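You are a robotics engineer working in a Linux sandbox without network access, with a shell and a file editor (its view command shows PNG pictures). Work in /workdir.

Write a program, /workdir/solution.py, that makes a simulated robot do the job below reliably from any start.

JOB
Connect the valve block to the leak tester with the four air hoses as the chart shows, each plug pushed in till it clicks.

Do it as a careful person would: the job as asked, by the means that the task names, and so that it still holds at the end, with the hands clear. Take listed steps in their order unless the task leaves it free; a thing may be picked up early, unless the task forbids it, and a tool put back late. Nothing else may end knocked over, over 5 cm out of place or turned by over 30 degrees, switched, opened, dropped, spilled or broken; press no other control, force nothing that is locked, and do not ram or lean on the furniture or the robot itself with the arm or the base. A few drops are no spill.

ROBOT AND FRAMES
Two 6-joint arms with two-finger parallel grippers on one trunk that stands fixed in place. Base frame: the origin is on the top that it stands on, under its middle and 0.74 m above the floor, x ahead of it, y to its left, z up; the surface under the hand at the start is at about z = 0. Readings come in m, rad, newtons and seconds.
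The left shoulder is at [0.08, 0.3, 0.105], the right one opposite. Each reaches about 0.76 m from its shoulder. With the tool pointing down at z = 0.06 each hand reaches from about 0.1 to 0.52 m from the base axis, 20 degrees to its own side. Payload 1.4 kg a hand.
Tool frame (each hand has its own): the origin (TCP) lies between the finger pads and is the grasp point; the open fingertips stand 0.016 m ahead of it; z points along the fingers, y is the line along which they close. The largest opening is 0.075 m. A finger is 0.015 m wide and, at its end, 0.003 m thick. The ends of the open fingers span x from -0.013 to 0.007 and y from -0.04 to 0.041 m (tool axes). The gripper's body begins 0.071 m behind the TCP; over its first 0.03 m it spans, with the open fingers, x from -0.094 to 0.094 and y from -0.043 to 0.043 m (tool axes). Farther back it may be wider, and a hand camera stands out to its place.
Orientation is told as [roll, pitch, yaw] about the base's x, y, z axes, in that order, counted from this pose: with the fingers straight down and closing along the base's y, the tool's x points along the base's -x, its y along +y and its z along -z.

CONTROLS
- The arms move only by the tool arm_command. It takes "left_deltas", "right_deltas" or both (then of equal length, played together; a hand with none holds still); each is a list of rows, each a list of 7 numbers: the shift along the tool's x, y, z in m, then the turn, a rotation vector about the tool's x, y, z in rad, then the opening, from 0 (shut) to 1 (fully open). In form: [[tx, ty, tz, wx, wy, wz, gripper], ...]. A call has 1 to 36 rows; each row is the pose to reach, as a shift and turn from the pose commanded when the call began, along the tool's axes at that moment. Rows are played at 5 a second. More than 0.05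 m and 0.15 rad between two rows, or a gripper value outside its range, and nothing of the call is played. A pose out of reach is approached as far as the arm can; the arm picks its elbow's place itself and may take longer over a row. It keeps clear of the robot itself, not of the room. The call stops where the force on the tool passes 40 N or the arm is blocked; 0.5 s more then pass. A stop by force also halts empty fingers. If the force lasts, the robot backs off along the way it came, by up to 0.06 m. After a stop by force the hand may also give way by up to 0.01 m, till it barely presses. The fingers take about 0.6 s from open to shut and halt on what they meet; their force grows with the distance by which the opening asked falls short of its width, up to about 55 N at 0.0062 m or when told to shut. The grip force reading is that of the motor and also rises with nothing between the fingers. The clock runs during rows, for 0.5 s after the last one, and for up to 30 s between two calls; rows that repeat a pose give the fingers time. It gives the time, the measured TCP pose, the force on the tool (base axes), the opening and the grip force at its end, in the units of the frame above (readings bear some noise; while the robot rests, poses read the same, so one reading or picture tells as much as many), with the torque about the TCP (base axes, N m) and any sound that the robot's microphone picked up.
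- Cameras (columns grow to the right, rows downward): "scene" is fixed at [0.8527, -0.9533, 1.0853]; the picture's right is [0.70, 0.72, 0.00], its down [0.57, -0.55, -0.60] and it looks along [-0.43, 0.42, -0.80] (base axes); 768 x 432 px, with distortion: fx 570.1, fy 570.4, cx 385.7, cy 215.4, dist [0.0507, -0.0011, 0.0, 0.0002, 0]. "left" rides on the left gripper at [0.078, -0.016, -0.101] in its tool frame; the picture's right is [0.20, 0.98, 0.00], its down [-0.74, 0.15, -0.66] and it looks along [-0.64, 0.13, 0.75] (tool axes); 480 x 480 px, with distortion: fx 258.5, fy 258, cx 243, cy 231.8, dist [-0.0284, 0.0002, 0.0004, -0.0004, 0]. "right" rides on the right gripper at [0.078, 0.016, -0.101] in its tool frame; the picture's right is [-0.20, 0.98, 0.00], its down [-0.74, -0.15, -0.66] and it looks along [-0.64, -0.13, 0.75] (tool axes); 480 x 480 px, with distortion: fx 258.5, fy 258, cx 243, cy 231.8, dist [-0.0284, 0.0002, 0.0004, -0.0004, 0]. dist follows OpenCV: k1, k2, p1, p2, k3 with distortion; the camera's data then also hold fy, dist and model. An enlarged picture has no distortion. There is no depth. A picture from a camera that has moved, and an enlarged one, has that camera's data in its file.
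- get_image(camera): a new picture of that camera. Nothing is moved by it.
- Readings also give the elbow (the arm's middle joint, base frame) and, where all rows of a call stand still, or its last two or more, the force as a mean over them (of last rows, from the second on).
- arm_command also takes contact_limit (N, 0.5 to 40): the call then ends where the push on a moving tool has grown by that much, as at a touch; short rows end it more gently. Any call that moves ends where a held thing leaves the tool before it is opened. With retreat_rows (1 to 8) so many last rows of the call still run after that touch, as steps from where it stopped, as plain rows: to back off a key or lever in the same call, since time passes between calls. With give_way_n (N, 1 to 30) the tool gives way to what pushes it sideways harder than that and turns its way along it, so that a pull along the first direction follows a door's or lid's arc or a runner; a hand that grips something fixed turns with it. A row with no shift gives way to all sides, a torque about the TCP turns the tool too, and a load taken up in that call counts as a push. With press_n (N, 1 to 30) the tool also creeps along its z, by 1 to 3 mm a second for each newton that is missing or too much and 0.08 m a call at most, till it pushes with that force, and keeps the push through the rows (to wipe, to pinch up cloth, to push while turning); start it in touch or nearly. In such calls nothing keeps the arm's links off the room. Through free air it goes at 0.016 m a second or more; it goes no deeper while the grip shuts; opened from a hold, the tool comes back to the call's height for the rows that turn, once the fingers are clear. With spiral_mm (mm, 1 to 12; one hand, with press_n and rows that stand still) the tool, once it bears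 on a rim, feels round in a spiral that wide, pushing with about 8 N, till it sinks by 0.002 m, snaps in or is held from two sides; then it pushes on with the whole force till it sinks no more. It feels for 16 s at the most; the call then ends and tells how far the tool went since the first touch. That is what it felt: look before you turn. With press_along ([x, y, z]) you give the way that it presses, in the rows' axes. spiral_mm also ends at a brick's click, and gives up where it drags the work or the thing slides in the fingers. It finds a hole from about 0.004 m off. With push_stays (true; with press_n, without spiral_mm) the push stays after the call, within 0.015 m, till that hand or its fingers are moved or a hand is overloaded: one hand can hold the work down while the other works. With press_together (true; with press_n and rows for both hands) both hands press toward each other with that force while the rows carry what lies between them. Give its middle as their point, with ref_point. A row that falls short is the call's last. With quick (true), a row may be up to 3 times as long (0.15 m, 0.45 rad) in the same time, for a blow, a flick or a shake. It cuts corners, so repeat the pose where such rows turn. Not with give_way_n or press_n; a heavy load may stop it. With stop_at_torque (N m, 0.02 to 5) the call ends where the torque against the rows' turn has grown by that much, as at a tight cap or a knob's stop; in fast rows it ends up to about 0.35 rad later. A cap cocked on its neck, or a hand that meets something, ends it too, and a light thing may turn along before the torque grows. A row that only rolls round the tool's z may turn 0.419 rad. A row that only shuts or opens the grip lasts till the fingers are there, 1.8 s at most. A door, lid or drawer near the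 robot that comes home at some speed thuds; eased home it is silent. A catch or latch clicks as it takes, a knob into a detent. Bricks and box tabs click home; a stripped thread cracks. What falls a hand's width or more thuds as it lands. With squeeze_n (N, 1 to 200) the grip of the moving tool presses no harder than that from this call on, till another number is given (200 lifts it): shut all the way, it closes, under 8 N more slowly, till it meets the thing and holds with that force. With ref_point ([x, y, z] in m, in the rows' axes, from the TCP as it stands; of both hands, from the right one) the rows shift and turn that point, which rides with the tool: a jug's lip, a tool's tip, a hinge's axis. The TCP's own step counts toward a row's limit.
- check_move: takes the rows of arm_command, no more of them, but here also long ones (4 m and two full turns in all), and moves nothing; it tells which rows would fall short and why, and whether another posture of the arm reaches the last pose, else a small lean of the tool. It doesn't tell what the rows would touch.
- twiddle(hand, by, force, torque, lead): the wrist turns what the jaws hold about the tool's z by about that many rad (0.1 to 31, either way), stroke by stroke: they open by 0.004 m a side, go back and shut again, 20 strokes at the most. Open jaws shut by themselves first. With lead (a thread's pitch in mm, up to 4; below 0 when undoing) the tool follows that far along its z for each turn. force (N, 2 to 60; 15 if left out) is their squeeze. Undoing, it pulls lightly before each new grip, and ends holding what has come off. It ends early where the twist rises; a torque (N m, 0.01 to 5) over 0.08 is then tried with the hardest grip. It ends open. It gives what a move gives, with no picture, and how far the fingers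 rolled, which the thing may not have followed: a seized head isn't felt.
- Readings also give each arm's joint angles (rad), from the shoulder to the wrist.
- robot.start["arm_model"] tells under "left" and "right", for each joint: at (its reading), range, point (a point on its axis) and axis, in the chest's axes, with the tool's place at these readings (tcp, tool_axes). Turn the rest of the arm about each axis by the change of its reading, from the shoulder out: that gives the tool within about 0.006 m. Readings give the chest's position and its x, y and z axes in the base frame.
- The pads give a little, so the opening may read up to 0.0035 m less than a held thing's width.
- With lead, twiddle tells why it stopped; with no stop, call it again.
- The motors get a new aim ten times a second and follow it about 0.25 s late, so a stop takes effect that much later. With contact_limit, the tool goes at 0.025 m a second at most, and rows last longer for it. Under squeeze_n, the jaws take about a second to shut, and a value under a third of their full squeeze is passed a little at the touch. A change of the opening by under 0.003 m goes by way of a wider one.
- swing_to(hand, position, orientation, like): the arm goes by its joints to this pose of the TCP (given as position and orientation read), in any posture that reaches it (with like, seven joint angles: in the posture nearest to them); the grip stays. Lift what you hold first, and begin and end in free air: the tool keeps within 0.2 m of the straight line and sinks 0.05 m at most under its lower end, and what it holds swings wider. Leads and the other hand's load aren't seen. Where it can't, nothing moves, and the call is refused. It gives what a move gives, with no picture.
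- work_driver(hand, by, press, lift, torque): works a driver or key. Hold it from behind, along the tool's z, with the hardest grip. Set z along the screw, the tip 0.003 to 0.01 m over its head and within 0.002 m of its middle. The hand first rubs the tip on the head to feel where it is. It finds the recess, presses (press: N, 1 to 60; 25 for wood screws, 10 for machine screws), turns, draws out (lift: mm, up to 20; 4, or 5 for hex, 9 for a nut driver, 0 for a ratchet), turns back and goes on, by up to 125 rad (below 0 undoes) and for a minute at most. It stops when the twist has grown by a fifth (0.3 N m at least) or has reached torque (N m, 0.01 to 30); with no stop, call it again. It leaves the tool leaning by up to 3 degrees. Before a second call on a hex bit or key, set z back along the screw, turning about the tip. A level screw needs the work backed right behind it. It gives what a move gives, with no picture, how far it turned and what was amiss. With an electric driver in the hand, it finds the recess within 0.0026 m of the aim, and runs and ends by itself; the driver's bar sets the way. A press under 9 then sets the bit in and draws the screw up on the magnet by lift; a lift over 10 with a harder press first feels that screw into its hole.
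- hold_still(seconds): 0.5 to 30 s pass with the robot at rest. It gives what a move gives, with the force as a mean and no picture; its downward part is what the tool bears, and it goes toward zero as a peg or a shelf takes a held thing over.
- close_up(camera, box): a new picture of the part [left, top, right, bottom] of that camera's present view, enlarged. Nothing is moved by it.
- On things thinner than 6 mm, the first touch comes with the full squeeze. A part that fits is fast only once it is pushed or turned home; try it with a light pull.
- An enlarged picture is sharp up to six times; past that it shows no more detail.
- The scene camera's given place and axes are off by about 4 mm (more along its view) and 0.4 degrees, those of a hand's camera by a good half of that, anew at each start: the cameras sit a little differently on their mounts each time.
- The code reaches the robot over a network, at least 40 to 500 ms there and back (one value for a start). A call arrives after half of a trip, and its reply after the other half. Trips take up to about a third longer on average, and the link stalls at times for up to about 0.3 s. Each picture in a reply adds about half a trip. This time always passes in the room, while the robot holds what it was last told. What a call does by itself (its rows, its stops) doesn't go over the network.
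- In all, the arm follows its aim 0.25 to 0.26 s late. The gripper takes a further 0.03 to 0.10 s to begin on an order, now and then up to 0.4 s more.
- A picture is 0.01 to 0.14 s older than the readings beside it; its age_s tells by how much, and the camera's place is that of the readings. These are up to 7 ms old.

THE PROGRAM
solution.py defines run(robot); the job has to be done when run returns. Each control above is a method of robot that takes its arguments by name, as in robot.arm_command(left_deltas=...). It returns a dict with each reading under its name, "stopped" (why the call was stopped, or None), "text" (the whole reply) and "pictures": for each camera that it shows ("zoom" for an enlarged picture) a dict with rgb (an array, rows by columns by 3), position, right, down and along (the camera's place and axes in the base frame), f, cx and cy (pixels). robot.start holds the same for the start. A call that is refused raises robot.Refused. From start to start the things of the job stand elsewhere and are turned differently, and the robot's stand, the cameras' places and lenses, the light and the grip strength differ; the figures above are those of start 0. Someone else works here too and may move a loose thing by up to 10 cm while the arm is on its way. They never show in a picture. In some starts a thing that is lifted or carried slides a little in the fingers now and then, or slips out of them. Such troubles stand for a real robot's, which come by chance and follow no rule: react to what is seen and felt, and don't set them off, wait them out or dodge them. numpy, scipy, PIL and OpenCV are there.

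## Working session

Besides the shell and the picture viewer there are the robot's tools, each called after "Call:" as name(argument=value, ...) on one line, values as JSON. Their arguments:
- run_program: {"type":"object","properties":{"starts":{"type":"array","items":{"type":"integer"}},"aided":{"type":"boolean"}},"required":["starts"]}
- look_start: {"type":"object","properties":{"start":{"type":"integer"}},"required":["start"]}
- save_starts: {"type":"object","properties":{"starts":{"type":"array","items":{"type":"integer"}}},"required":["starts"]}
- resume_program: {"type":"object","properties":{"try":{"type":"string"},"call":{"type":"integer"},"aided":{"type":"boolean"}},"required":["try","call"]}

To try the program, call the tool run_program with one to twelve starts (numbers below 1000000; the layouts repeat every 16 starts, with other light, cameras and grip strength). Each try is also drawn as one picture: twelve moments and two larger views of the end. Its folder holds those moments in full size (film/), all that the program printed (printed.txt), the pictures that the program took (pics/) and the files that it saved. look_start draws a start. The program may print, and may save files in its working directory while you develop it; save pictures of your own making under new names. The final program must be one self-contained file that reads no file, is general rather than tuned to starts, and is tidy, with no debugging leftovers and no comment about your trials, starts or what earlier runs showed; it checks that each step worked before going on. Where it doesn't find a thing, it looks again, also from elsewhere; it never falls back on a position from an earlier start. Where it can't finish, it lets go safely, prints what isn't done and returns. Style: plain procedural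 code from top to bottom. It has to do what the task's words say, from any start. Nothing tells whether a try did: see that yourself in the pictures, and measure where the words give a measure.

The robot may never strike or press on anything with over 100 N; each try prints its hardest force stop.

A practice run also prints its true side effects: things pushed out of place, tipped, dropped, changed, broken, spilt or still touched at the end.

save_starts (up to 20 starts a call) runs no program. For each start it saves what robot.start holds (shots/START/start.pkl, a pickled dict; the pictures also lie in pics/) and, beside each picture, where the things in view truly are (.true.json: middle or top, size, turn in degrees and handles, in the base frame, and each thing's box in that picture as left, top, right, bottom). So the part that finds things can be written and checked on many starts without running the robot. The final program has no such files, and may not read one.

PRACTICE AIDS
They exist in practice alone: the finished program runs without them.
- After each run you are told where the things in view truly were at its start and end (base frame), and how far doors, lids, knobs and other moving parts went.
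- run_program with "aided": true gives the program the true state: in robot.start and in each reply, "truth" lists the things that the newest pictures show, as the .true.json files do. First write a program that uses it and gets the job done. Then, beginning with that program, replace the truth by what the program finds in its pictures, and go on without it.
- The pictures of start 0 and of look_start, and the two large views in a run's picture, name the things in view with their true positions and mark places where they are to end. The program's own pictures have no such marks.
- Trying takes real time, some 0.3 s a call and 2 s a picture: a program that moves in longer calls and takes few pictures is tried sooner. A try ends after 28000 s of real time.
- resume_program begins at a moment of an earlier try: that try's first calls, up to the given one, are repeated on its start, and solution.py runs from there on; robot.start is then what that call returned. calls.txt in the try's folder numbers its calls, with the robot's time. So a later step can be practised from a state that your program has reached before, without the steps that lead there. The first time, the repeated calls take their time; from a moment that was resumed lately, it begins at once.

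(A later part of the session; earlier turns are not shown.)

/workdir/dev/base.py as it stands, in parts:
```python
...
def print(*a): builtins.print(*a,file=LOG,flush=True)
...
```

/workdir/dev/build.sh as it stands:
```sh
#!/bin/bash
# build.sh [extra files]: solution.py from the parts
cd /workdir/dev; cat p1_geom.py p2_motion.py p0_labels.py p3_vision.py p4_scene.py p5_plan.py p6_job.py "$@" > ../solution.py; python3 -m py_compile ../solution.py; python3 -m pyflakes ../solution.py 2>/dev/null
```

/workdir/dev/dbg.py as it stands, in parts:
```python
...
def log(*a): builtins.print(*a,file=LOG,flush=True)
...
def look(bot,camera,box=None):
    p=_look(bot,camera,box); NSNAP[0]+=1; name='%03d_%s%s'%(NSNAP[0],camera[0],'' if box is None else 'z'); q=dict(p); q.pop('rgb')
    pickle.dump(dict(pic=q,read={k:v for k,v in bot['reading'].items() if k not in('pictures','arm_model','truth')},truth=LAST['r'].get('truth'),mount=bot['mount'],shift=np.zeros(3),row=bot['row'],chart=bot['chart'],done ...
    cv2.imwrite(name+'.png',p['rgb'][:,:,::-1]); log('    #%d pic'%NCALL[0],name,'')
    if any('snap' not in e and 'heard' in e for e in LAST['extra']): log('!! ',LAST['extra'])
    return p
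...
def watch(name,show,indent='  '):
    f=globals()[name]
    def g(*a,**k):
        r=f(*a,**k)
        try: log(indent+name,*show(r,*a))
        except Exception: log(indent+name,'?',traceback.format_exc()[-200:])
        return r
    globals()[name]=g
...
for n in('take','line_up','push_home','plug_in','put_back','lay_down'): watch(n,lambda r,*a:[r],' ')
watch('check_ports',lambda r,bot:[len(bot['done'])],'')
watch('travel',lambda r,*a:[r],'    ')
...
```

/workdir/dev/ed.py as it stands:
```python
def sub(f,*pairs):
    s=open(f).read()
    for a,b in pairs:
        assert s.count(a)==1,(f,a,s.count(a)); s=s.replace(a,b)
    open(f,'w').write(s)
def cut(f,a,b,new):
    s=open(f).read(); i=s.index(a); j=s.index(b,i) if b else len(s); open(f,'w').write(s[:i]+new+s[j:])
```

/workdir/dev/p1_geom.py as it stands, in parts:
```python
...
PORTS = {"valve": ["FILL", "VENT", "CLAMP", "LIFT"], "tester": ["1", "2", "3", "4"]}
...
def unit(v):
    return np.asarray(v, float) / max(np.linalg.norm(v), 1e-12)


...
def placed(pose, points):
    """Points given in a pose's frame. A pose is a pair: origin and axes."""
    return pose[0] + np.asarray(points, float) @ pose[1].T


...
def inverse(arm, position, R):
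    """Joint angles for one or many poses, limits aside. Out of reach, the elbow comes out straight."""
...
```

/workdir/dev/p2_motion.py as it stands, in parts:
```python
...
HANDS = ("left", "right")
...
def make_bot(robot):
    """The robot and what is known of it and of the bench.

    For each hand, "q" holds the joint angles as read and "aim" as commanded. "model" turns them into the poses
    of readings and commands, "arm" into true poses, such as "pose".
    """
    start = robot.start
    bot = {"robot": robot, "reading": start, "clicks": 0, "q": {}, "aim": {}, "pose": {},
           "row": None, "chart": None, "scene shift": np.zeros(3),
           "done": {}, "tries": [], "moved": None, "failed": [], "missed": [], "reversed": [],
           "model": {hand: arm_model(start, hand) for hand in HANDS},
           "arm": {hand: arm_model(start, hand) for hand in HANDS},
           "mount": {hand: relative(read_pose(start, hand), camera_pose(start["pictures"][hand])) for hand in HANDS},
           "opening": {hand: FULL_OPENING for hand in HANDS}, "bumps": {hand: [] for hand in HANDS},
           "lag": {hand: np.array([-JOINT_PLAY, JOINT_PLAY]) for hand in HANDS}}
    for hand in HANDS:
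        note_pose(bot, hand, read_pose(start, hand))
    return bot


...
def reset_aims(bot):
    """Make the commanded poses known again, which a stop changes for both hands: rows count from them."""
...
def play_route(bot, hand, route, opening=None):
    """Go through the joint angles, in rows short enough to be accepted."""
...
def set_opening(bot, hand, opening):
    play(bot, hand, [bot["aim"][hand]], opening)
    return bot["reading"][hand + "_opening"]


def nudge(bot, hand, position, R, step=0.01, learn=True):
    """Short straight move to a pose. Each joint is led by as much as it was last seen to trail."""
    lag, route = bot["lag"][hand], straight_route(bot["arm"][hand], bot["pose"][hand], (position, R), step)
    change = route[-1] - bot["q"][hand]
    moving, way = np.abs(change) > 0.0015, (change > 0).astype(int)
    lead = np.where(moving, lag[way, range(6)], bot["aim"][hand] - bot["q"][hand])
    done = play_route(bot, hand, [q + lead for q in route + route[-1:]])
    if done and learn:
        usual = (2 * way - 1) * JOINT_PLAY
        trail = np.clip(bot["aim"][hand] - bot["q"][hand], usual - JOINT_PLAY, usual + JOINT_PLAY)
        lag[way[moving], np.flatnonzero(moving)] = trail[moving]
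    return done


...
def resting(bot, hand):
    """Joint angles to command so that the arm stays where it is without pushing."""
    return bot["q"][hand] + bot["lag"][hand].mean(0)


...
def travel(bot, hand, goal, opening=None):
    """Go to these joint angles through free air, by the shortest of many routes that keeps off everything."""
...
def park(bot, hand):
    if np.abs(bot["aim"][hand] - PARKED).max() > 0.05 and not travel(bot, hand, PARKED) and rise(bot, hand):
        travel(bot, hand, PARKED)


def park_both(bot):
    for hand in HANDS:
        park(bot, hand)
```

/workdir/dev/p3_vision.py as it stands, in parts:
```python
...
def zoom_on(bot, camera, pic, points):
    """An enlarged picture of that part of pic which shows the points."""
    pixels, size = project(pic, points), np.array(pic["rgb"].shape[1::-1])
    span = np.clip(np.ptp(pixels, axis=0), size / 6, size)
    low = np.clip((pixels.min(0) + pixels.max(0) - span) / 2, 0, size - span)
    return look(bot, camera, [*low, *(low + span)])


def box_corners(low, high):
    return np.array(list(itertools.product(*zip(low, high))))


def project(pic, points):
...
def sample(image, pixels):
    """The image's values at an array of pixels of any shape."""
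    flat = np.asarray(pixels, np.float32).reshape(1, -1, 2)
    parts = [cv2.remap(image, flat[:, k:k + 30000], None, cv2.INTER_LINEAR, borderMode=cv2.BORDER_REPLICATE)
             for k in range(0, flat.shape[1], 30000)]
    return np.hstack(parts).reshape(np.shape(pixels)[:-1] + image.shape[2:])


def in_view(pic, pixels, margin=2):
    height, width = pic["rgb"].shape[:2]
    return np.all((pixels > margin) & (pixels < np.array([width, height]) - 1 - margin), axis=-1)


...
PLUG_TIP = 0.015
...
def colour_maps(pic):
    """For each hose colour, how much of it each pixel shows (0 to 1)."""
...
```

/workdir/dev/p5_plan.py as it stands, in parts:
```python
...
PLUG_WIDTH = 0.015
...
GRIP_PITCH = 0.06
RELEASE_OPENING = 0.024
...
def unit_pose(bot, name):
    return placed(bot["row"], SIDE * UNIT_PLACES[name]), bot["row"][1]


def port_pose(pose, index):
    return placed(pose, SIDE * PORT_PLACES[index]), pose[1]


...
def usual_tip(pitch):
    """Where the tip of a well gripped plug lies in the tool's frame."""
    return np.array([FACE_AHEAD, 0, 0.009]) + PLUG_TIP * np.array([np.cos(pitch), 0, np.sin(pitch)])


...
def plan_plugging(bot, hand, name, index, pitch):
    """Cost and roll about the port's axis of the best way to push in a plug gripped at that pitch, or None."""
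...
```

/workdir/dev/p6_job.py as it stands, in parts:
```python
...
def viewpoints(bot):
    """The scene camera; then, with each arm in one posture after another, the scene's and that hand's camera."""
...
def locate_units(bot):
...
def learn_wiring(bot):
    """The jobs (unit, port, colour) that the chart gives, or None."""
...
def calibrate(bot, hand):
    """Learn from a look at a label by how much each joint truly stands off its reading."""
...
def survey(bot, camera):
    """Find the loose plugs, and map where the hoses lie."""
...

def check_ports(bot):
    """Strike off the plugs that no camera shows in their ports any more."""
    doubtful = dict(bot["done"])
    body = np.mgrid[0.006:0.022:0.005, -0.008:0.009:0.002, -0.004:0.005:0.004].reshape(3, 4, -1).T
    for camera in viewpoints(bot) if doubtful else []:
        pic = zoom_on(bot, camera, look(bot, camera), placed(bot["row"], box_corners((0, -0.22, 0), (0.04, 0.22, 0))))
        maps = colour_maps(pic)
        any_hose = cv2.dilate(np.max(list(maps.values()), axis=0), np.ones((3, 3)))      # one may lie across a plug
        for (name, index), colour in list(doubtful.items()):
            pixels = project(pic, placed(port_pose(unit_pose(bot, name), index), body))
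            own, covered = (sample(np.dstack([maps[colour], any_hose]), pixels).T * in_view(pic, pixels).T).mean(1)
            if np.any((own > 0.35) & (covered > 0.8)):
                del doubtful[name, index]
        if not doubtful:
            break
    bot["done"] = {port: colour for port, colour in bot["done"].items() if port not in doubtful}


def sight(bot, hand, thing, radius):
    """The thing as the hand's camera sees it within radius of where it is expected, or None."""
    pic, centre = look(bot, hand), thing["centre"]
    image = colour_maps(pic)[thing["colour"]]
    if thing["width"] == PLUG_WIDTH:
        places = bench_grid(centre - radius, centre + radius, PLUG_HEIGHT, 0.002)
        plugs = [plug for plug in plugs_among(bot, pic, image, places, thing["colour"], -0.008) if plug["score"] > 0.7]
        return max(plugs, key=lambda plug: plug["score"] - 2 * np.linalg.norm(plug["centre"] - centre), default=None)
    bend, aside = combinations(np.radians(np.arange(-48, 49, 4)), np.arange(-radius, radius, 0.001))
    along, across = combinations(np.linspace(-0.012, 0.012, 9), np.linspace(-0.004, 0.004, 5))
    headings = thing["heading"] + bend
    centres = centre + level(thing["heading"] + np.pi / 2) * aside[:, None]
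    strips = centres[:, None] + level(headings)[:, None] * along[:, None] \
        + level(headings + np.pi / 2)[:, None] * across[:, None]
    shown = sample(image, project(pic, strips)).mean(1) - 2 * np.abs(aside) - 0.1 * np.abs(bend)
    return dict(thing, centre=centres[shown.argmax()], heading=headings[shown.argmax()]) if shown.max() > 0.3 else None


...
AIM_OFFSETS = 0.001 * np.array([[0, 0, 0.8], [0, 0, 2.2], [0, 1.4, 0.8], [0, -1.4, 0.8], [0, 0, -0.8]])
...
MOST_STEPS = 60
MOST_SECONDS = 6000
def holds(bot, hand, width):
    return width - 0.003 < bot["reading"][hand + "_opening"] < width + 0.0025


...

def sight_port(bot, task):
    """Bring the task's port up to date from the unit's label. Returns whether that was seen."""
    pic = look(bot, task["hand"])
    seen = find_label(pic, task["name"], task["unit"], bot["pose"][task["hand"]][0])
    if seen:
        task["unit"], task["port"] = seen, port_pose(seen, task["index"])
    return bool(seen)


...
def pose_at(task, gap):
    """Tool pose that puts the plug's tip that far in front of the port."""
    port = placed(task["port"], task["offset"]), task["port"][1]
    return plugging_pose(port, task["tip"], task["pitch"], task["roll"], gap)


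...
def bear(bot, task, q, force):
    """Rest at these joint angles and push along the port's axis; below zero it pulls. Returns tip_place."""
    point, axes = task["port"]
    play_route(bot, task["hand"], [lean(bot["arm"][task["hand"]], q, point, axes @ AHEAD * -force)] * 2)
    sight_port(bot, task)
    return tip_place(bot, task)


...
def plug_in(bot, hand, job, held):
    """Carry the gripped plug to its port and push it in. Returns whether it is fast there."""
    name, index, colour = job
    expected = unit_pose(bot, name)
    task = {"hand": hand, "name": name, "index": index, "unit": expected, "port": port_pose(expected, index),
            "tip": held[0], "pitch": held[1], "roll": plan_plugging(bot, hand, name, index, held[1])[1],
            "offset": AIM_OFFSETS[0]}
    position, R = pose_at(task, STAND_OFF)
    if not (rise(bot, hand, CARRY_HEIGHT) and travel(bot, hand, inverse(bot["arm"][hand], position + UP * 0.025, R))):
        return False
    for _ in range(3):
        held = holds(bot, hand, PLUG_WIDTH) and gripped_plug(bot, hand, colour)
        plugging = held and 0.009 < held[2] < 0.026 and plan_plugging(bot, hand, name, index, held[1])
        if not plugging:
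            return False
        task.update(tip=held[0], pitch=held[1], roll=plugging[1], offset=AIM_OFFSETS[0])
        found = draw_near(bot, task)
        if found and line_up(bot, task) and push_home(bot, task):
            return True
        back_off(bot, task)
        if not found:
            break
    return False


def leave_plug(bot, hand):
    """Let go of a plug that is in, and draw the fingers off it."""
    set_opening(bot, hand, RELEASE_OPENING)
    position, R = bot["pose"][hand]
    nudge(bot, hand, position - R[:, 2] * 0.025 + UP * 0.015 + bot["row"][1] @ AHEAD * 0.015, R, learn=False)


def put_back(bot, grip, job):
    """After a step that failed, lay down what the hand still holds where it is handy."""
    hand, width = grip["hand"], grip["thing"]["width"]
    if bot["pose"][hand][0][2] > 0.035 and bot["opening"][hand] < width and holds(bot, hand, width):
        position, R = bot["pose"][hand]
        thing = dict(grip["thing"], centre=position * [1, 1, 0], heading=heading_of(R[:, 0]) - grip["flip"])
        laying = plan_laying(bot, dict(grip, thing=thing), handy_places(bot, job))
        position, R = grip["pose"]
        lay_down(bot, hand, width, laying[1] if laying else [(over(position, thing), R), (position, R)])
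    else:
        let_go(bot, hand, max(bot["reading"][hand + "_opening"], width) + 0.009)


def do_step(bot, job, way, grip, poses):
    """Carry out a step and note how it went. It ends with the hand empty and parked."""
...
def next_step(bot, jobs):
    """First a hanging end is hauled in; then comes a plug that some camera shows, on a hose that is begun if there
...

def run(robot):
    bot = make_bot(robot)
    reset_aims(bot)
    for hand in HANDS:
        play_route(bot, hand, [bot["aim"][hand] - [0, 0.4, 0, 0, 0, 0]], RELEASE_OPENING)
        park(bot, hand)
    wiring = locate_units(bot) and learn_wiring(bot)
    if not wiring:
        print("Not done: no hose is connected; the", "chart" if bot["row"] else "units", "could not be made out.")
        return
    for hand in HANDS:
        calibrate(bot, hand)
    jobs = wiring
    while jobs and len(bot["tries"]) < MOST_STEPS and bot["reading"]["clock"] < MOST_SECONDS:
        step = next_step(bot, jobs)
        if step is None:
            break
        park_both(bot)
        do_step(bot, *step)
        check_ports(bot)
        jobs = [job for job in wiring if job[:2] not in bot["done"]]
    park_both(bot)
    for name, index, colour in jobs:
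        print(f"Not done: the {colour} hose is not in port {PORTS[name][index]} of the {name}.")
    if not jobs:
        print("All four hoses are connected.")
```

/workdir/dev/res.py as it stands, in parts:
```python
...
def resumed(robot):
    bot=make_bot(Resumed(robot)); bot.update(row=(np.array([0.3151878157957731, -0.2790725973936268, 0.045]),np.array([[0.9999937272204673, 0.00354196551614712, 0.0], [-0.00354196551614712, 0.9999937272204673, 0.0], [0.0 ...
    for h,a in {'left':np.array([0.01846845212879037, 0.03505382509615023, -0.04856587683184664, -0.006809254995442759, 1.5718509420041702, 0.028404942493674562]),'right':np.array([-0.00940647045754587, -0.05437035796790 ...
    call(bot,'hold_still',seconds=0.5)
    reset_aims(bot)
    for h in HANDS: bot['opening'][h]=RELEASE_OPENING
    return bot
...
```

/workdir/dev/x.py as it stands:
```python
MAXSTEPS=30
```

```bash
cd /workdir/dev && cat > fix10.py <<'E'
from ed import *
sub('p2_motion.py',('''           "done": {}, "tries": [], "moved": None, "failed": [], "missed": [], "reversed": [],
''','''           "done": {}, "seated": {}, "slid": [], "tries": [], "moved": None, "failed": [], "missed": [], "reversed": [],
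'''))
cut('p6_job.py','def check_ports','def sight(','''def has_slid(bot, pic, maps, port):
    """Whether a plug stands farther out of its port than when the scene camera first saw it there."""
    origin, axes = port_pose(unit_pose(bot, port[0]), port[1])
    along, aside = np.mgrid[-0.016:0.056:0.0005, -0.007:0.0071:0.001][..., None]
    pixels = project(pic, origin + axes[:, 0] * along + unit(np.cross(pic["position"] - origin, axes[:, 0])) * aside)
    shown = {colour: sample(image, pixels) for colour, image in maps.items()}
    own = shown.pop(bot["done"][port])
    bare = in_view(pic, pixels) & (np.max(list(shown.values()), axis=0) < 0.15)
    own_before, bare_before = bot["seated"].setdefault(port, (own[:-24], bare[:-24]))
    misfits = [np.average((own[k:k - 24] - own_before) ** 2, weights=(bare[k:k - 24] & bare_before) + 1e-6)
               for k in range(24)]
    return np.argmin(misfits) > 2 and min(misfits) < misfits[0] - 0.008


def check_ports(bot):
    """Strike off the plugs that no camera shows in their ports any more, and note those that have slid outward."""
    doubtful = dict(bot["done"])
    body = np.mgrid[0.006:0.022:0.005, -0.008:0.009:0.002, -0.004:0.005:0.004].reshape(3, 4, -1).T
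    for count, camera in enumerate(viewpoints(bot) if doubtful else []):
        pic = zoom_on(bot, camera, look(bot, camera), placed(bot["row"], box_corners((0, -0.22, 0), (0.04, 0.22, 0))))
        maps = colour_maps(pic)
        if count == 0:
            bot["slid"] = [port for port in bot["done"] if has_slid(bot, pic, maps, port)]
        any_hose = cv2.dilate(np.max(list(maps.values()), axis=0), np.ones((3, 3)))      # one may lie across a plug
        for (name, index), colour in list(doubtful.items()):
            pixels = project(pic, placed(port_pose(unit_pose(bot, name), index), body))
            own, covered = (sample(np.dstack([maps[colour], any_hose]), pixels).T * in_view(pic, pixels).T).mean(1)
            if np.any((own > 0.35) & (covered > 0.8)):
                del doubtful[name, index]
        if not doubtful:
            break
    bot["done"] = {port: colour for port, colour in bot["done"].items() if port not in doubtful}


''')
sub('p6_job.py',('''def sight_port(bot, task):''','''def new_task(bot, hand, name, index, tip, pitch):
    """What is known while a hand works at a port. tip and pitch are those of the plug in its fingers."""
    expected = unit_pose(bot, name)
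    return {"hand": hand, "name": name, "index": index, "unit": expected, "port": port_pose(expected, index),
            "tip": tip, "pitch": pitch, "roll": plan_plugging(bot, hand, name, index, pitch)[1],
            "offset": AIM_OFFSETS[0]}


def sight_port(bot, task):'''),
('''    expected = unit_pose(bot, name)
    task = {"hand": hand, "name": name, "index": index, "unit": expected, "port": port_pose(expected, index),
            "tip": held[0], "pitch": held[1], "roll": plan_plugging(bot, hand, name, index, held[1])[1],
            "offset": AIM_OFFSETS[0]}
''','''    task = new_task(bot, hand, name, index, *held[:2])
'''),
('''def put_back(bot, grip, job):''','''def press_again(bot, name, index):
    """Grip a plug that has slid outward in its port, and push it home."""
    colour = bot["done"].pop((name, index))      # it is no obstacle to the hand that is to grip it
    plans = {hand: plan_plugging(bot, hand, name, index, GRIP_PITCH) for hand in HANDS}
    hand = min(HANDS, key=lambda hand: plans[hand] or (np.inf,))
    task = plans[hand] and new_task(bot, hand, name, index, usual_tip(GRIP_PITCH), GRIP_PITCH)
    bot["done"][name, index] = colour
    if not task:
        return
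    position, R = pose_at(task, 0.003 - PLUG_TIP)
    there = travel(bot, hand, inverse(bot["arm"][hand], position - R[:, 2] * 0.04, R), RELEASE_OPENING)
    for height in (0.024, 0.019, 0.01, 0):
        there = there and sight_port(bot, task)
        position, R = pose_at(task, 0.003 - PLUG_TIP)
        there = there and nudge(bot, hand, position - R[:, 2] * height, R, 0.005)
    if there:
        set_opening(bot, hand, 0.0)
        start = resting(bot, hand)
        for force in (8, 16, 23, 8) if holds(bot, hand, PLUG_WIDTH) else ():
            bear(bot, task, start, force)
        bear(bot, task, resting(bot, hand), 0)
    leave_plug(bot, hand)
    park(bot, hand)


def put_back(bot, grip, job):'''))
cut('p6_job.py','def run(robot):',None,'''def connect(bot, wiring):
    """Work till all plugs are fast in their ports, or nothing more can be done."""
    while len(bot["tries"]) < MOST_STEPS and bot["reading"]["clock"] < MOST_SECONDS:
        jobs = [job for job in wiring if job[:2] not in bot["done"]]
        slid = [port for port in bot["slid"] if bot["tries"].count(port) < 2]
        step = jobs and next_step(bot, jobs)
        park_both(bot)
        if step:
            do_step(bot, *step)
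        elif slid:
            press_again(bot, *slid[0])
            bot["tries"].append(slid[0])
        else:
            return
        check_ports(bot)


def run(robot):
    bot = make_bot(robot)
    reset_aims(bot)
    for hand in HANDS:
        play_route(bot, hand, [bot["aim"][hand] - [0, 0.4, 0, 0, 0, 0]], RELEASE_OPENING)
        park(bot, hand)
    wiring = locate_units(bot) and learn_wiring(bot)
    if not wiring:
        print("Not done: no hose is connected; the", "chart" if bot["row"] else "units", "could not be made out.")
        return
    for hand in HANDS:
        calibrate(bot, hand)
    connect(bot, wiring)
    park_both(bot)
    undone = [job for job in wiring if job[:2] not in bot["done"] or job[:2] in bot["slid"]]
    for name, index, colour in undone:
        print(f"Not done: the {colour} hose is not fast in port {PORTS[name][index]} of the {name}.")
    if not undone:
        print("All four hoses are connected.")
''')
sub('p6_job.py',('''    bot["done"] = {port: colour for port, colour in bot["done"].items() if port not in doubtful}
''','''    bot["done"] = {port: colour for port, colour in bot["done"].items() if port not in doubtful}
    bot["slid"] = [port for port in bot["slid"] if port not in doubtful]
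'''))
sub('dbg.py',("""watch('check_ports',lambda r,bot:[len(bot['done'])],'')""","""watch('check_ports',lambda r,bot:[len(bot['done']),bot['slid']],'')
watch('press_again',lambda r,bot,*a:[a],'')"""))
E
python3 fix10.py; cat > x2.py <<'E'
def run(robot):
  try:
    bot=resumed(robot); park_both(bot); check_ports(bot)
    press_again(bot,'tester',1); check_ports(bot)
    press_again(bot,'valve',3); check_ports(bot)
    survey(bot,'scene'); log('final')
  except Exception: log(traceback.format_exc())
E
./build.sh dbg.py res.py x2.py; awk 'length>120{print FILENAME": "FNR": "length}' p[0-6]*.py
```

```text
(no output)
```

Call:
resume_program(try="025_start74", call=132, aided=true)

```text
start 74: the program ran to its end; ended at 221 s after 49 calls; force stops 1, the hardest at 41 N; side effects: none; picture: runs/028_start74/film.png
truly, at the start (base frame, m): blue air hose middle [0.377, -0.304, 0.007]; blue hose plug middle [0.333, -0.606, 0.009], turned -15.0 degrees; blue hose plug middle [0.325, -0.006, 0.008], turned -158.0 degrees; red air hose middle [0.51, -0.355, 0.005]; red hose plug middle [0.464, -0.657, 0.008], turned 173.0 degrees; red hose plug middle [0.542, -0.048, 0.008], turned 179.0 degrees; yellow air hose middle [0.487, -0.433, 0.007]; yellow hose plug middle [0.525, -0.734, 0.008], turned -172.0 degrees; yellow hose plug middle [0.373, -0.16, 0.008], turned 45.0 degrees; green air hose middle [0.44, -0.183, 0.005]; green hose plug middle [0.342, -0.469, 0.008], turned -45.0 degrees; green hose plug middle [0.472, 0.123, 0.008], turned -180.0 degrees; hose chart middle [0.008, -0.667, 0.133], turned 91.0 degrees
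truly, at the end (base frame, m): blue air hose middle [0.416, -0.298, 0.013]; blue hose plug middle [0.409, -0.6, 0.008], turned -12.0 degrees; blue hose plug middle [0.352, 0.003, 0.008], turned -164.0 degrees; red air hose middle [0.568, -0.394, -0.018]; red hose plug middle [0.462, -0.656, 0.008], turned -17.0 degrees; red hose plug middle [0.685, -0.251, -0.182], turned 83.0 degrees; yellow air hose middle [0.484, -0.43, 0.007]; yellow hose plug middle [0.514, -0.73, 0.008], turned -172.0 degrees; yellow hose plug middle [0.375, -0.158, 0.01], turned 99.0 degrees; green air hose middle [0.485, -0.28, 0.02]; green hose plug middle [0.325, -0.346, 0.045], turned -93.0 degrees; green hose plug middle [0.33, -0.208, 0.045], turned -85.0 degrees; hose chart middle [0.008, -0.667, 0.133], turned 91.0 degrees
```

```bash
cd /workdir/dev && grep -v ' pic ' ../runs/028_start74/log.txt | tr -d "'" | sed 's/, /,/g' | cut -c1-210 | head -90
```

```text
    #1 t=175.7 (1s) hold_ r n=0 [237.0,-289.4,201.6] F [0.7,0.7,2.0] op 0.024 
    #2 t=176.4 (1s) swing l n=0 [212.4,304.7,189.6] F [0.4,-0.1,-0.3] op 0.027 
    #3 t=177.2 (1s) swing r n=0 [237.1,-289.0,201.6] F [0.0,-0.1,1.0] op 0.024 
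check_ports 2 []
    #6 t=179.9 (2s) arm_c r n=6 [327.0,-211.7,95.0] F [-3.0,-2.0,2.0] op 0.024 
    travel True
    find_label 0.99 n1 
  sight_port True [-23.1,-15.7,40.9] unit [318.2,-170.8,45.7] [0.4,0.5,-0.4] roll 14 (true,g,[330.0,-208.0,45.0],91)
    #8 t=181.8 (1s) arm_c r n=6 [326.9,-211.0,93.6] F [-1.3,-5.3,16.5] op 0.0243 
      nudge miss [-12.3,-8.5,16.7] [-2.5,0.7,0.4] dq [0,2,1,-2,-1,5] trail [12,68,30,-97,-58,25] q [0.15,0.18,1.76,1.23,1.36,0.1]
    find_label 0.99 n1 
  sight_port True [-22.9,-15.3,40.9] unit [318.1,-170.6,44.8] [0.4,0.6,-0.4] roll 14 (true,g,[330.0,-208.0,45.0],91)
    #10 t=183.9 (1s) arm_c r n=7 [327.3,-210.8,92.2] F [0.7,-6.9,27.6] op 0.0243 
      nudge miss [-11.5,-9.8,21.0] [-2.6,1.2,-0.5] dq [-2,6,0,0,0,15] trail [14,90,63,-138,-73,20] q [0.15,0.19,1.76,1.23,1.35,0.11]
    find_label 0.99 n1 
  sight_port True [-22.8,-14.9,40.9] unit [317.8,-170.4,43.3] [0.5,0.8,-0.4] roll 14 (true,g,[330.0,-208.0,45.0],91)
    #12 t=186.3 (1s) arm_c r n=9 [325.6,-210.8,88.9] F [2.5,-7.8,31.3] op 0.0243 
      nudge miss [-12.3,-12.5,27.9] [-2.6,1.6,-0.5] dq [0,8,5,-1,0,2] trail [27,95,84,-173,-73,23] q [0.15,0.2,1.77,1.23,1.35,0.11]
    find_label 0.98 n1 
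  sight_port True [-22.7,-14.9,40.9] unit [315.6,-170.4,40.2] [0.4,1.5,-0.3] roll 14 (true,g,[330.0,-208.0,45.0],91)
    #14 t=189.0 (2s) arm_c r n=10 [327.2,-211.9,94.4] F [1.0,-1.0,6.9] op 0.024 [stopped in row 10 (right hand): the force on the tool passed its limit at 41 N (the readings are from after the stop); the comman
!!  [stopped in row 10 (right hand): the force on the tool passed its limit at 41 N (the readings are from after the stop); the commanded pose is now the measured one]
    #15 t=189.8 (1s) swing l n=0 [212.5,304.8,189.6] F [0.3,-0.6,0.4] op 0.027 
    #16 t=190.6 (1s) swing r n=0 [326.7,-212.3,95.1] F [1.1,-1.0,2.9] op 0.024 
      nudge miss [-8.5,-16.7,47.0] [-2.6,-0.2,-0.9] dq [-4,-20,-6,6,5,2] trail [0,1,0,-1,0,0] q [0.15,0.18,1.76,1.23,1.36,0.12]
    #17 t=191.3 (0s) arm_c r n=1 [326.6,-212.3,95.2] F [0.0,-0.1,1.6] op 0.024 
    #18 t=193.1 (1s) arm_c r n=6 [342.0,-217.3,125.7] F [-2.9,0.4,-1.2] op 0.024 
      nudge miss [-1.5,0.7,-8.8] [-0.3,2.2,0.2] dq [-21,85,-222,181,1,-25] trail [-11,18,-19,14,0,-19] q [0.13,0.26,1.54,1.41,1.36,0.09]
    #19 t=195.1 (1s) arm_c r n=5 [235.5,-286.2,204.7] F [-2.1,1.5,1.2] op 0.024 
    travel True
press_again (tester,1)
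check_ports 2 []
    #22 t=197.6 (2s) arm_c r n=6 [336.4,-317.0,99.8] F [0.1,1.7,-0.2] op 0.024 
    travel True
    find_label 0.93 n4 
  sight_port True [-15.6,18.9,47.4] unit [319.6,-405.5,42.7] [-0.2,0.3,-0.5] roll -5 (true,g,[325.0,-346.0,45.0],90)
    #24 t=200.3 (2s) arm_c r n=7 [341.6,-334.1,62.8] F [0.3,0.5,1.7] op 0.024 
      nudge miss [0.2,-0.2,-12.2] [-0.2,1.0,0.3] dq [-37,73,61,-106,25,-50] trail [-10,22,10,-7,11,-17] q [-0.06,0.25,1.78,1.17,1.69,-0.1]
    find_label 0.94 n1 
  sight_port True [-9.4,2.1,12.4] unit [318.4,-405.8,42.3] [-0.1,0.2,-0.6] roll -5 (true,g,[325.0,-346.0,45.0],90)
    #26 t=201.6 (1s) arm_c r n=3 [338.3,-330.8,70.5] F [3.1,1.2,1.0] op 0.024 
      nudge miss [-1.7,3.8,0.7] [1.3,0.3,0.0] dq [-6,-32,5,13,-29,-1] trail [-11,-22,11,9,-10,-14] q [-0.07,0.22,1.78,1.18,1.66,-0.1]
    find_label 0.94 n1 
  sight_port True [-12.2,5.4,18.3] unit [317.5,-405.4,43.2] [0.1,0.3,-0.7] roll -5 (true,g,[325.0,-346.0,45.0],90)
    #28 t=202.9 (1s) arm_c r n=3 [337.2,-335.3,61.0] F [-0.3,0.1,1.2] op 0.024 
      nudge miss [-1.4,-0.1,-0.9] [0.2,0.6,-0.1] dq [-7,11,25,-32,16,0] trail [-8,17,11,-13,14,-13] q [-0.08,0.23,1.81,1.15,1.68,-0.1]
    find_label 0.94 n1 
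  sight_port True [-14.0,1.4,10.0] unit [318.5,-406.0,42.7] [-0.1,0.1,-0.7] roll -5 (true,g,[325.0,-346.0,45.0],90)
    #30 t=204.2 (1s) arm_c r n=3 [339.3,-337.4,52.0] F [-0.1,0.3,2.1] op 0.024 
      nudge miss [0.4,-0.9,0.6] [-0.0,-0.0,0.0] dq [-3,3,30,-49,7,-5] trail [-7,16,15,-15,14,-15] q [-0.08,0.24,1.84,1.1,1.68,-0.11]
    #31 t=205.2 (1s) arm_c r n=1 [339.9,-339.2,51.9] F [1.3,0.9,3.1] op 0.0141 
    #32 t=206.3 (1s) arm_c r n=3 [336.9,-338.8,53.0] F [8.4,-0.3,2.5] op 0.0141 
    find_label 0.93 n1 
  sight_port True [-11.2,-3.0,0.7] unit [315.7,-405.1,43.4] [0.1,0.5,-0.6] roll -5 (true,g,[325.0,-346.0,45.0],91)
  bear 8 [-11.2,-3.0,0.7] [8.4,-0.3,2.5] clicks 0
    #34 t=207.6 (1s) arm_c r n=3 [335.0,-338.7,52.9] F [15.7,-0.6,0.7] op 0.0141 
    find_label 0.93 n1 
  sight_port True [-11.2,-3.0,0.7] unit [313.9,-405.1,43.7] [0.1,0.9,-0.7] roll -5 (true,g,[325.0,-346.0,45.0],91)
  bear 16 [-11.2,-3.0,0.7] [15.7,-0.6,0.7] clicks 0
    #36 t=208.7 (1s) arm_c r n=2 [332.9,-338.9,51.8] F [18.2,0.2,2.8] op 0.0141 
    find_label 0.93 n1 
  sight_port True [-11.3,-3.0,0.7] unit [311.3,-405.1,42.9] [0.1,1.3,-0.7] roll -5 (true,g,[325.0,-346.0,45.0],91)
  bear 23 [-11.3,-3.0,0.7] [18.2,0.2,2.8] clicks 0
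    #38 t=210.2 (2s) arm_c r n=4 [336.9,-338.5,53.0] F [7.2,-1.1,0.1] op 0.0141 
    find_label 0.94 n4 
  sight_port True [-11.3,-3.0,0.7] unit [315.9,-405.1,43.5] [0.0,0.4,-0.7] roll -5 (true,g,[325.0,-346.0,45.0],91)
  bear 8 [-11.3,-3.0,0.7] [7.2,-1.1,0.1] clicks 0
    #40 t=212.1 (2s) arm_c r n=3 [339.2,-338.1,52.8] F [-0.6,-0.3,-1.0] op 0.0141 
    find_label 0.93 n1 
  sight_port True [-11.2,-3.0,0.7] unit [318.4,-404.7,43.4] [0.0,0.0,-0.5] roll -5 (true,g,[325.0,-346.0,45.0],91)
  bear 0 [-11.2,-3.0,0.7] [-0.6,-0.3,-1.0] clicks 0
    #42 t=213.2 (1s) arm_c r n=1 [339.2,-338.5,52.9] F [1.3,0.2,0.4] op 0.0245 
    #43 t=215.0 (1s) arm_c r n=6 [355.3,-334.4,93.3] F [-3.3,-0.4,-0.5] op 0.0245 
      nudge miss [-0.4,1.7,0.5] [-0.0,-0.2,-0.2] dq [14,29,-202,172,-1,18] trail [12,20,-18,10,2,15] q [-0.06,0.27,1.64,1.28,1.69,-0.09]
    #44 t=217.2 (2s) arm_c r n=6 [238.2,-297.7,202.3] F [0.1,-0.3,1.4] op 0.0245 
    travel True
press_again (valve,3)
check_ports 2 []
survey scene r(463,-625,253,0.88) r(638,-257,235,0.62) y(376,-143,131,0.93) y(513,-699,279,0.81) b(353,17,105,0.90) b(410,-571,257,0.86) r<y y<rg b<y
final
```

```bash
cd /workdir/dev && python3 - <<'E'
import re,glob,numpy as np
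rows=[]
for f in sorted(glob.glob('../runs/02[05]_*/log.txt')):
    L=open(f).read().split('\n'); F=None
    for i,l in enumerate(L):
        m=re.search(r' F (\[[^\]]*\]) op',l)
        if m: F=eval(m.group(1))
        m=re.match(r'\s+nudge miss (\[[^\]]*\])',l)
        if m:
            v=eval(m.group(1)); nxt=next((x.split()[0] for x in L[i+1:i+12] if re.match(r' {0,2}[a-z]',x)),'')
            rows.append((np.linalg.norm(v),np.linalg.norm(F),f[8:19],v,F,nxt))
a=np.array([r[:2] for r in rows]); print(len(a),np.percentile(a[:,0],[50,90,99,99.7]),np.percentile(a[:,1],[50,90,99,99.7]))
for r in sorted(rows,key=lambda r:-r[1])[:25]: print('%.0f %.0f'%r[:2],*r[2:])
print()
for r in sorted(rows,key=lambda r:-r[0])[:14]: print('%.0f %.0f'%r[:2],*r[2:])
E
```

```text
2617 [ 2.45356883  6.53664212 25.12647435 87.43342943] [ 3.35111922  5.86139891  8.08425628 12.11678428]
146 34 025_start74 [14.4, -138.4, 43.8] [11.2, -20.7, 24.5] lay_down
94 18 025_start79 [3.6, 92.9, 13.6] [4.4, 17.3, 3.7] lay_down
23 18 020_start63 [17.0, -1.9, 15.1] [9.4, -1.1, 14.9] grip_on_bench
87 17 025_start79 [10.5, 85.3, 15.8] [7.2, 15.8, 1.3] lay_down
95 16 025_start79 [5.9, 93.0, 19.4] [6.6, 14.4, 3.8] lay_down
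22 16 020_start52 [2.7, -0.9, -22.1] [-10.1, 2.3, -11.7] do_step
88 15 025_start79 [8.6, 86.9, 8.2] [6.8, 13.1, -0.6] lay_down
52 12 025_start79 [17.2, 48.8, 7.4] [5.4, 10.4, 4.2] lay_down
14 12 020_start56 [3.5, 12.9, -2.1] [0.4, 7.9, 9.1] grip_on_bench
48 12 020_start59 [-2.4, 47.7, -3.2] [-0.1, 10.7, 4.8] lay_down
10 11 020_start61 [0.1, -2.5, 10.1] [0.5, -1.0, 11.3] grip_on_bench
11 11 025_start79 [-3.0, -1.0, 10.1] [1.1, 0.6, 11.1] grip_on_bench
7 11 020_start58 [-1.4, 0.7, 7.2] [2.6, -4.1, 9.4] grip_on_bench
22 10 020_start56 [12.9, 13.5, 12.0] [4.9, 5.7, 7.1] sight
6 10 025_start79 [-2.1, 1.7, 5.9] [3.0, -1.2, 9.8] grip_on_bench
51 10 020_start59 [-5.0, 50.0, -6.0] [0.1, 9.1, 3.5] lay_down
37 10 020_start63 [-28.7, 23.4, -1.1] [-2.4, 7.8, 5.0] lay_down
55 9 025_start79 [13.7, 53.0, 3.3] [7.3, 5.7, 1.6] lay_down
4 9 020_start54 [-2.9, 0.9, 3.2] [1.5, -0.2, 9.2] grip_on_bench
24 9 020_start56 [-11.0, 17.6, 11.1] [-4.5, 6.2, 5.2] sight
5 9 025_start72 [-2.6, 3.7, -0.9] [1.8, -1.6, 8.9] grip_on_bench
6 9 020_start53 [2.6, 0.7, 5.1] [2.5, -2.1, 8.6] lay_down
8 9 025_start79 [-1.0, -0.6, 8.0] [1.9, -0.1, 8.9] grip_on_bench
13 9 020_start56 [0.0, -1.2, 12.5] [1.6, -0.7, 8.5] grip_on_bench
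22 9 020_start56 [10.4, -11.6, -15.1] [0.9, -2.9, -8.1] lay_down

173 2 025_start74 [17.5, -160.4, 63.6] [1.7, -0.9, 0.5] lay_down
146 34 025_start74 [14.4, -138.4, 43.8] [11.2, -20.7, 24.5] lay_down
115 2 020_start56 [-36.4, 0.4, -108.8] [2.2, -0.2, -0.1] do_step
95 16 025_start79 [5.9, 93.0, 19.4] [6.6, 14.4, 3.8] lay_down
94 18 025_start79 [3.6, 92.9, 13.6] [4.4, 17.3, 3.7] lay_down
94 1 020_start44 [-41.1, -2.0, -84.1] [1.3, 0.0, 0.7] do_step
90 6 020_start56 [-46.7, 4.6, -76.6] [-5.6, 1.0, -0.8] do_step
88 15 025_start79 [8.6, 86.9, 8.2] [6.8, 13.1, -0.6] lay_down
87 17 025_start79 [10.5, 85.3, 15.8] [7.2, 15.8, 1.3] lay_down
69 5 020_start63 [-17.2, 15.6, -65.2] [-3.5, 3.9, -0.4] gripped_plug
63 7 020_start53 [-22.6, 11.8, -57.9] [-5.5, 3.9, -1.3] lay_down
62 4 020_start44 [-28.3, 0.9, -55.0] [-3.9, -0.7, -1.8] do_step
55 9 025_start79 [13.7, 53.0, 3.3] [7.3, 5.7, 1.6] lay_down
52 12 025_start79 [17.2, 48.8, 7.4] [5.4, 10.4, 4.2] lay_down
```

```bash
cd /workdir/dev && cat > fix11.py <<'E'
from ed import *
sub('p2_motion.py',('''        lag[way[moving], np.flatnonzero(moving)] = trail[moving]
    return done
''','''        lag[way[moving], np.flatnonzero(moving)] = trail[moving]
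    return done
'''),
('''    done = play_route(bot, hand, [q + lead for q in route + route[-1:]])
    if done and learn:
''','''    done = play_route(bot, hand, [q + lead for q in route + route[-1:]])
    if np.linalg.norm(bot["pose"][hand][0] - position) > 0.02 and np.linalg.norm(bot["reading"][hand + "_force"]) > 12:
        return False      # something holds the hand back
    if done and learn:
'''),
('''"bumps": {hand: [] for hand in HANDS},
''','''"bumps": {hand: [] for hand in HANDS},
           "held": {hand: (usual_tip(GRIP_PITCH), GRIP_PITCH) for hand in HANDS},
'''))
cut('p6_job.py','def press_again','def put_back','''def press_again(bot, name, index):
    """Grip a plug that has slid outward in its port, and push it home."""
    colour = bot["done"].pop((name, index))      # it is no obstacle to the hand that is to grip it
    plans = {hand: plan_plugging(bot, hand, name, index, bot["held"][hand][1]) for hand in HANDS}
    hand = min(HANDS, key=lambda hand: plans[hand] or (np.inf,))
    task = plans[hand] and new_task(bot, hand, name, index)
    bot["done"][name, index] = colour
    if not task:
        return
    position, R = pose_at(task, 0.012)
    there = travel(bot, hand, inverse(bot["arm"][hand], position - R[:, 2] * 0.05, R), RELEASE_OPENING)
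    for gap, height in ((-0.004, 0.032), (-0.008, 0.022), (-0.011, 0.012), (-0.011, 0)):
        there = there and sight_port(bot, task)
        position, R = pose_at(task, gap)
        there = there and nudge(bot, hand, position - R[:, 2] * height, R, 0.005)
    if there:
        set_opening(bot, hand, 0.0)
        start = resting(bot, hand)
        for force in (9, 17, 25) if holds(bot, hand, PLUG_WIDTH) else ():
            bear(bot, task, start, force)
        bear(bot, task, resting(bot, hand), 0)
    leave_plug(bot, hand)
    park(bot, hand)


''')
cut('p6_job.py','def new_task','def sight_port','''def new_task(bot, hand, name, index):
    """What is known while a hand works at a port, with a plug lying in its fingers as one was last seen to."""
    expected, (tip, pitch) = unit_pose(bot, name), bot["held"][hand]
    return {"hand": hand, "name": name, "index": index, "unit": expected, "port": port_pose(expected, index),
            "tip": tip, "pitch": pitch, "roll": plan_plugging(bot, hand, name, index, pitch)[1],
            "offset": AIM_OFFSETS[0]}


''')
sub('p6_job.py',('''    task = new_task(bot, hand, name, index, *held[:2])
''','''    bot["held"][hand] = held[:2]
    task = new_task(bot, hand, name, index)
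'''))
E
python3 fix11.py; grep -h 'gripped_plug tip' ../runs/025_start74/log.txt | head -5; cat > x2.py <<'E'
def run(robot):
  try:
    bot=resumed(robot); park_both(bot); check_ports(bot)
    press_again(bot,'tester',1); check_ports(bot)
    press_again(bot,'valve',3); check_ports(bot)
    survey(bot,'scene'); log('final')
  except Exception: log(traceback.format_exc())
E
./build.sh dbg.py res.py x2.py; awk 'length>120{print FILENAME": "FNR": "length}' p[0-6]*.py
```

```text
  gripped_plug tip [33.5, 3.4, 6.0] pitch 2.0 ahead 16.2
  gripped_plug tip [32.9, 3.3, 6.6] pitch 1.8 ahead 16.0
  gripped_plug tip [28.5, 3.1, 4.9] pitch 3.3 ahead 10.2
  gripped_plug tip [30.1, 3.8, 5.3] pitch 4.8 ahead 11.8
  gripped_plug tip [30.4, 3.9, 4.2] pitch 3.3 ahead 11.8
```

```bash
cd /workdir/dev && sed -i "s/bot=resumed(robot); park_both/bot=resumed(robot); bot['held']['right']=(np.array([.0304,.0037,.0052]),.05); park_both/" x2.py && ./build.sh dbg.py res.py x2.py; echo ok
```

```text
ok
```

Call:
resume_program(try="025_start74", call=132, aided=true)

```text
start 74: the program ran to its end; ended at 223 s after 54 calls; force stops 0; side effects: none; picture: runs/029_start74/film.png
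truly, at the start (base frame, m): blue air hose middle [0.377, -0.304, 0.007]; blue hose plug middle [0.333, -0.606, 0.009], turned -15.0 degrees; blue hose plug middle [0.325, -0.006, 0.008], turned -158.0 degrees; red air hose middle [0.51, -0.355, 0.005]; red hose plug middle [0.464, -0.657, 0.008], turned 173.0 degrees; red hose plug middle [0.542, -0.048, 0.008], turned 179.0 degrees; yellow air hose middle [0.487, -0.433, 0.007]; yellow hose plug middle [0.525, -0.734, 0.008], turned -172.0 degrees; yellow hose plug middle [0.373, -0.16, 0.008], turned 45.0 degrees; green air hose middle [0.44, -0.183, 0.005]; green hose plug middle [0.342, -0.469, 0.008], turned -45.0 degrees; green hose plug middle [0.472, 0.123, 0.008], turned -180.0 degrees; hose chart middle [0.008, -0.667, 0.133], turned 91.0 degrees
truly, at the end (base frame, m): blue air hose middle [0.416, -0.298, 0.013]; blue hose plug middle [0.409, -0.6, 0.008], turned -12.0 degrees; blue hose plug middle [0.352, 0.003, 0.008], turned -164.0 degrees; red air hose middle [0.568, -0.394, -0.018]; red hose plug middle [0.462, -0.656, 0.008], turned -17.0 degrees; red hose plug middle [0.685, -0.251, -0.182], turned 83.0 degrees; yellow air hose middle [0.484, -0.43, 0.007]; yellow hose plug middle [0.514, -0.73, 0.008], turned -172.0 degrees; yellow hose plug middle [0.375, -0.159, 0.009], turned 110.0 degrees; green air hose middle [0.482, -0.28, 0.019]; green hose plug middle [0.325, -0.346, 0.045], turned -92.0 degrees; green hose plug middle [0.325, -0.208, 0.044], turned -81.0 degrees; hose chart middle [0.008, -0.667, 0.133], turned 91.0 degrees
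```

```bash
cd /workdir/dev && grep -E 'sight_port|bear|press_again|check_ports|!!|nudge' ../runs/029_start74/log.txt | tr -d "'" | sed 's/, /,/g' | cut -c1-130 | sed 's/ dq .*//' | head -60
```

```text
check_ports 2 []
  sight_port True [4.9,-14.0,46.4] unit [317.5,-170.8,45.1] [0.4,0.8,-0.4] roll 14 (true,g,[330.0,-208.0,45.0],91)
      nudge miss [0.8,-0.1,-0.7] [0.1,-0.1,-0.3]
  sight_port True [-1.1,-7.6,29.1] unit [317.3,-171.1,45.7] [0.4,0.6,-0.3] roll 14 (true,g,[330.0,-208.0,45.0],91)
      nudge miss [-0.1,-0.4,-0.6] [-0.3,-0.2,-0.1]
  sight_port True [-6.7,-5.4,20.0] unit [317.3,-171.6,45.8] [0.3,0.5,-0.3] roll 14 (true,g,[330.0,-208.0,45.0],91)
      nudge miss [0.3,0.7,0.9] [0.2,0.0,0.1]
  sight_port True [-9.8,-2.3,12.1] unit [317.1,-171.2,45.9] [0.5,0.4,-0.4] roll 14 (true,g,[330.0,-208.0,45.0],91)
      nudge miss [0.5,-0.6,-1.5] [0.1,0.1,-0.1]
  sight_port True [-9.7,0.0,-1.2] unit [313.4,-171.4,46.1] [0.5,1.3,-0.2] roll 14 (true,g,[330.0,-208.0,44.0],91)
  bear 9 [-9.7,0.0,-1.2] [8.4,-0.6,-0.8] clicks 0
  sight_port True [-14.7,0.0,-0.9] unit [311.6,-171.3,46.8] [0.5,1.7,-0.1] roll 14 (true,g,[325.0,-208.0,44.0],93)
  bear 17 [-14.7,0.0,-0.9] [14.7,-0.5,-1.5] clicks 1
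  sight_port True [-14.7,0.1,-0.9] unit [308.4,-171.3,46.1] [0.5,2.3,0.1] roll 14 (true,g,[325.0,-208.0,44.0],93)
  bear 25 [-14.7,0.1,-0.9] [20.6,0.0,-0.3] clicks 1
  sight_port True [-14.7,0.1,-0.9] unit [315.2,-171.9,45.9] [0.4,0.8,-0.3] roll 14 (true,g,[325.0,-208.0,44.0],92)
  bear 0 [-14.7,0.1,-0.9] [0.6,0.7,0.2] clicks 1
      nudge miss [-2.2,-0.8,-0.6] [-0.0,0.4,0.3]
press_again (tester,1)
check_ports 2 []
  sight_port True [0.4,22.5,51.8] unit [319.1,-405.7,42.5] [-0.2,0.1,-0.6] roll -5 (true,g,[325.0,-346.0,45.0],90)
      nudge miss [-0.2,1.0,0.4] [0.1,0.3,0.3]
  sight_port True [-2.4,4.0,31.4] unit [319.2,-406.1,43.1] [-0.1,-0.1,-0.7] roll -5 (true,g,[325.0,-346.0,45.0],90)
      nudge miss [0.1,-0.4,-0.2] [-0.2,-0.1,0.1]
  sight_port True [-6.6,1.4,21.3] unit [318.9,-406.2,43.1] [-0.1,0.0,-0.7] roll -5 (true,g,[325.0,-346.0,45.0],90)
      nudge miss [-0.7,-0.9,0.9] [0.2,-0.0,0.0]
  sight_port True [-11.2,-0.2,12.4] unit [318.9,-405.7,43.2] [0.1,-0.1,-0.7] roll -5 (true,g,[325.0,-346.0,45.0],90)
      nudge miss [-0.1,0.4,-0.2] [0.1,-0.1,-0.2]
  sight_port True [-10.8,0.5,0.2] unit [315.6,-405.4,43.6] [0.1,0.4,-0.7] roll -5 (true,g,[325.0,-346.0,45.0],90)
  bear 9 [-10.8,0.5,0.2] [8.2,0.8,1.3] clicks 1
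  sight_port True [-10.8,0.5,0.2] unit [313.4,-405.1,43.7] [0.1,0.9,-0.7] roll -5 (true,g,[325.0,-346.0,45.0],90)
  bear 17 [-10.8,0.5,0.2] [16.2,-0.9,0.5] clicks 1
  sight_port True [-10.8,0.5,0.2] unit [311.2,-404.9,42.7] [0.1,1.3,-0.7] roll -5 (true,g,[325.0,-346.0,45.0],90)
  bear 25 [-10.8,0.5,0.2] [19.4,0.7,2.3] clicks 1
  sight_port True [-10.9,0.6,0.2] unit [318.2,-404.8,43.1] [0.1,-0.2,-0.6] roll -5 (true,g,[325.0,-346.0,45.0],90)
  bear 0 [-10.9,0.6,0.2] [1.9,0.7,1.6] clicks 1
      nudge miss [-3.2,0.9,-1.2] [0.1,0.7,0.2]
press_again (valve,3)
check_ports 2 []
```

```bash
cd /workdir/dev && ./build.sh dbg.py x.py; mkdir -p old/c12 && cp p*.py old/c12/
```

```text
(no output)
```

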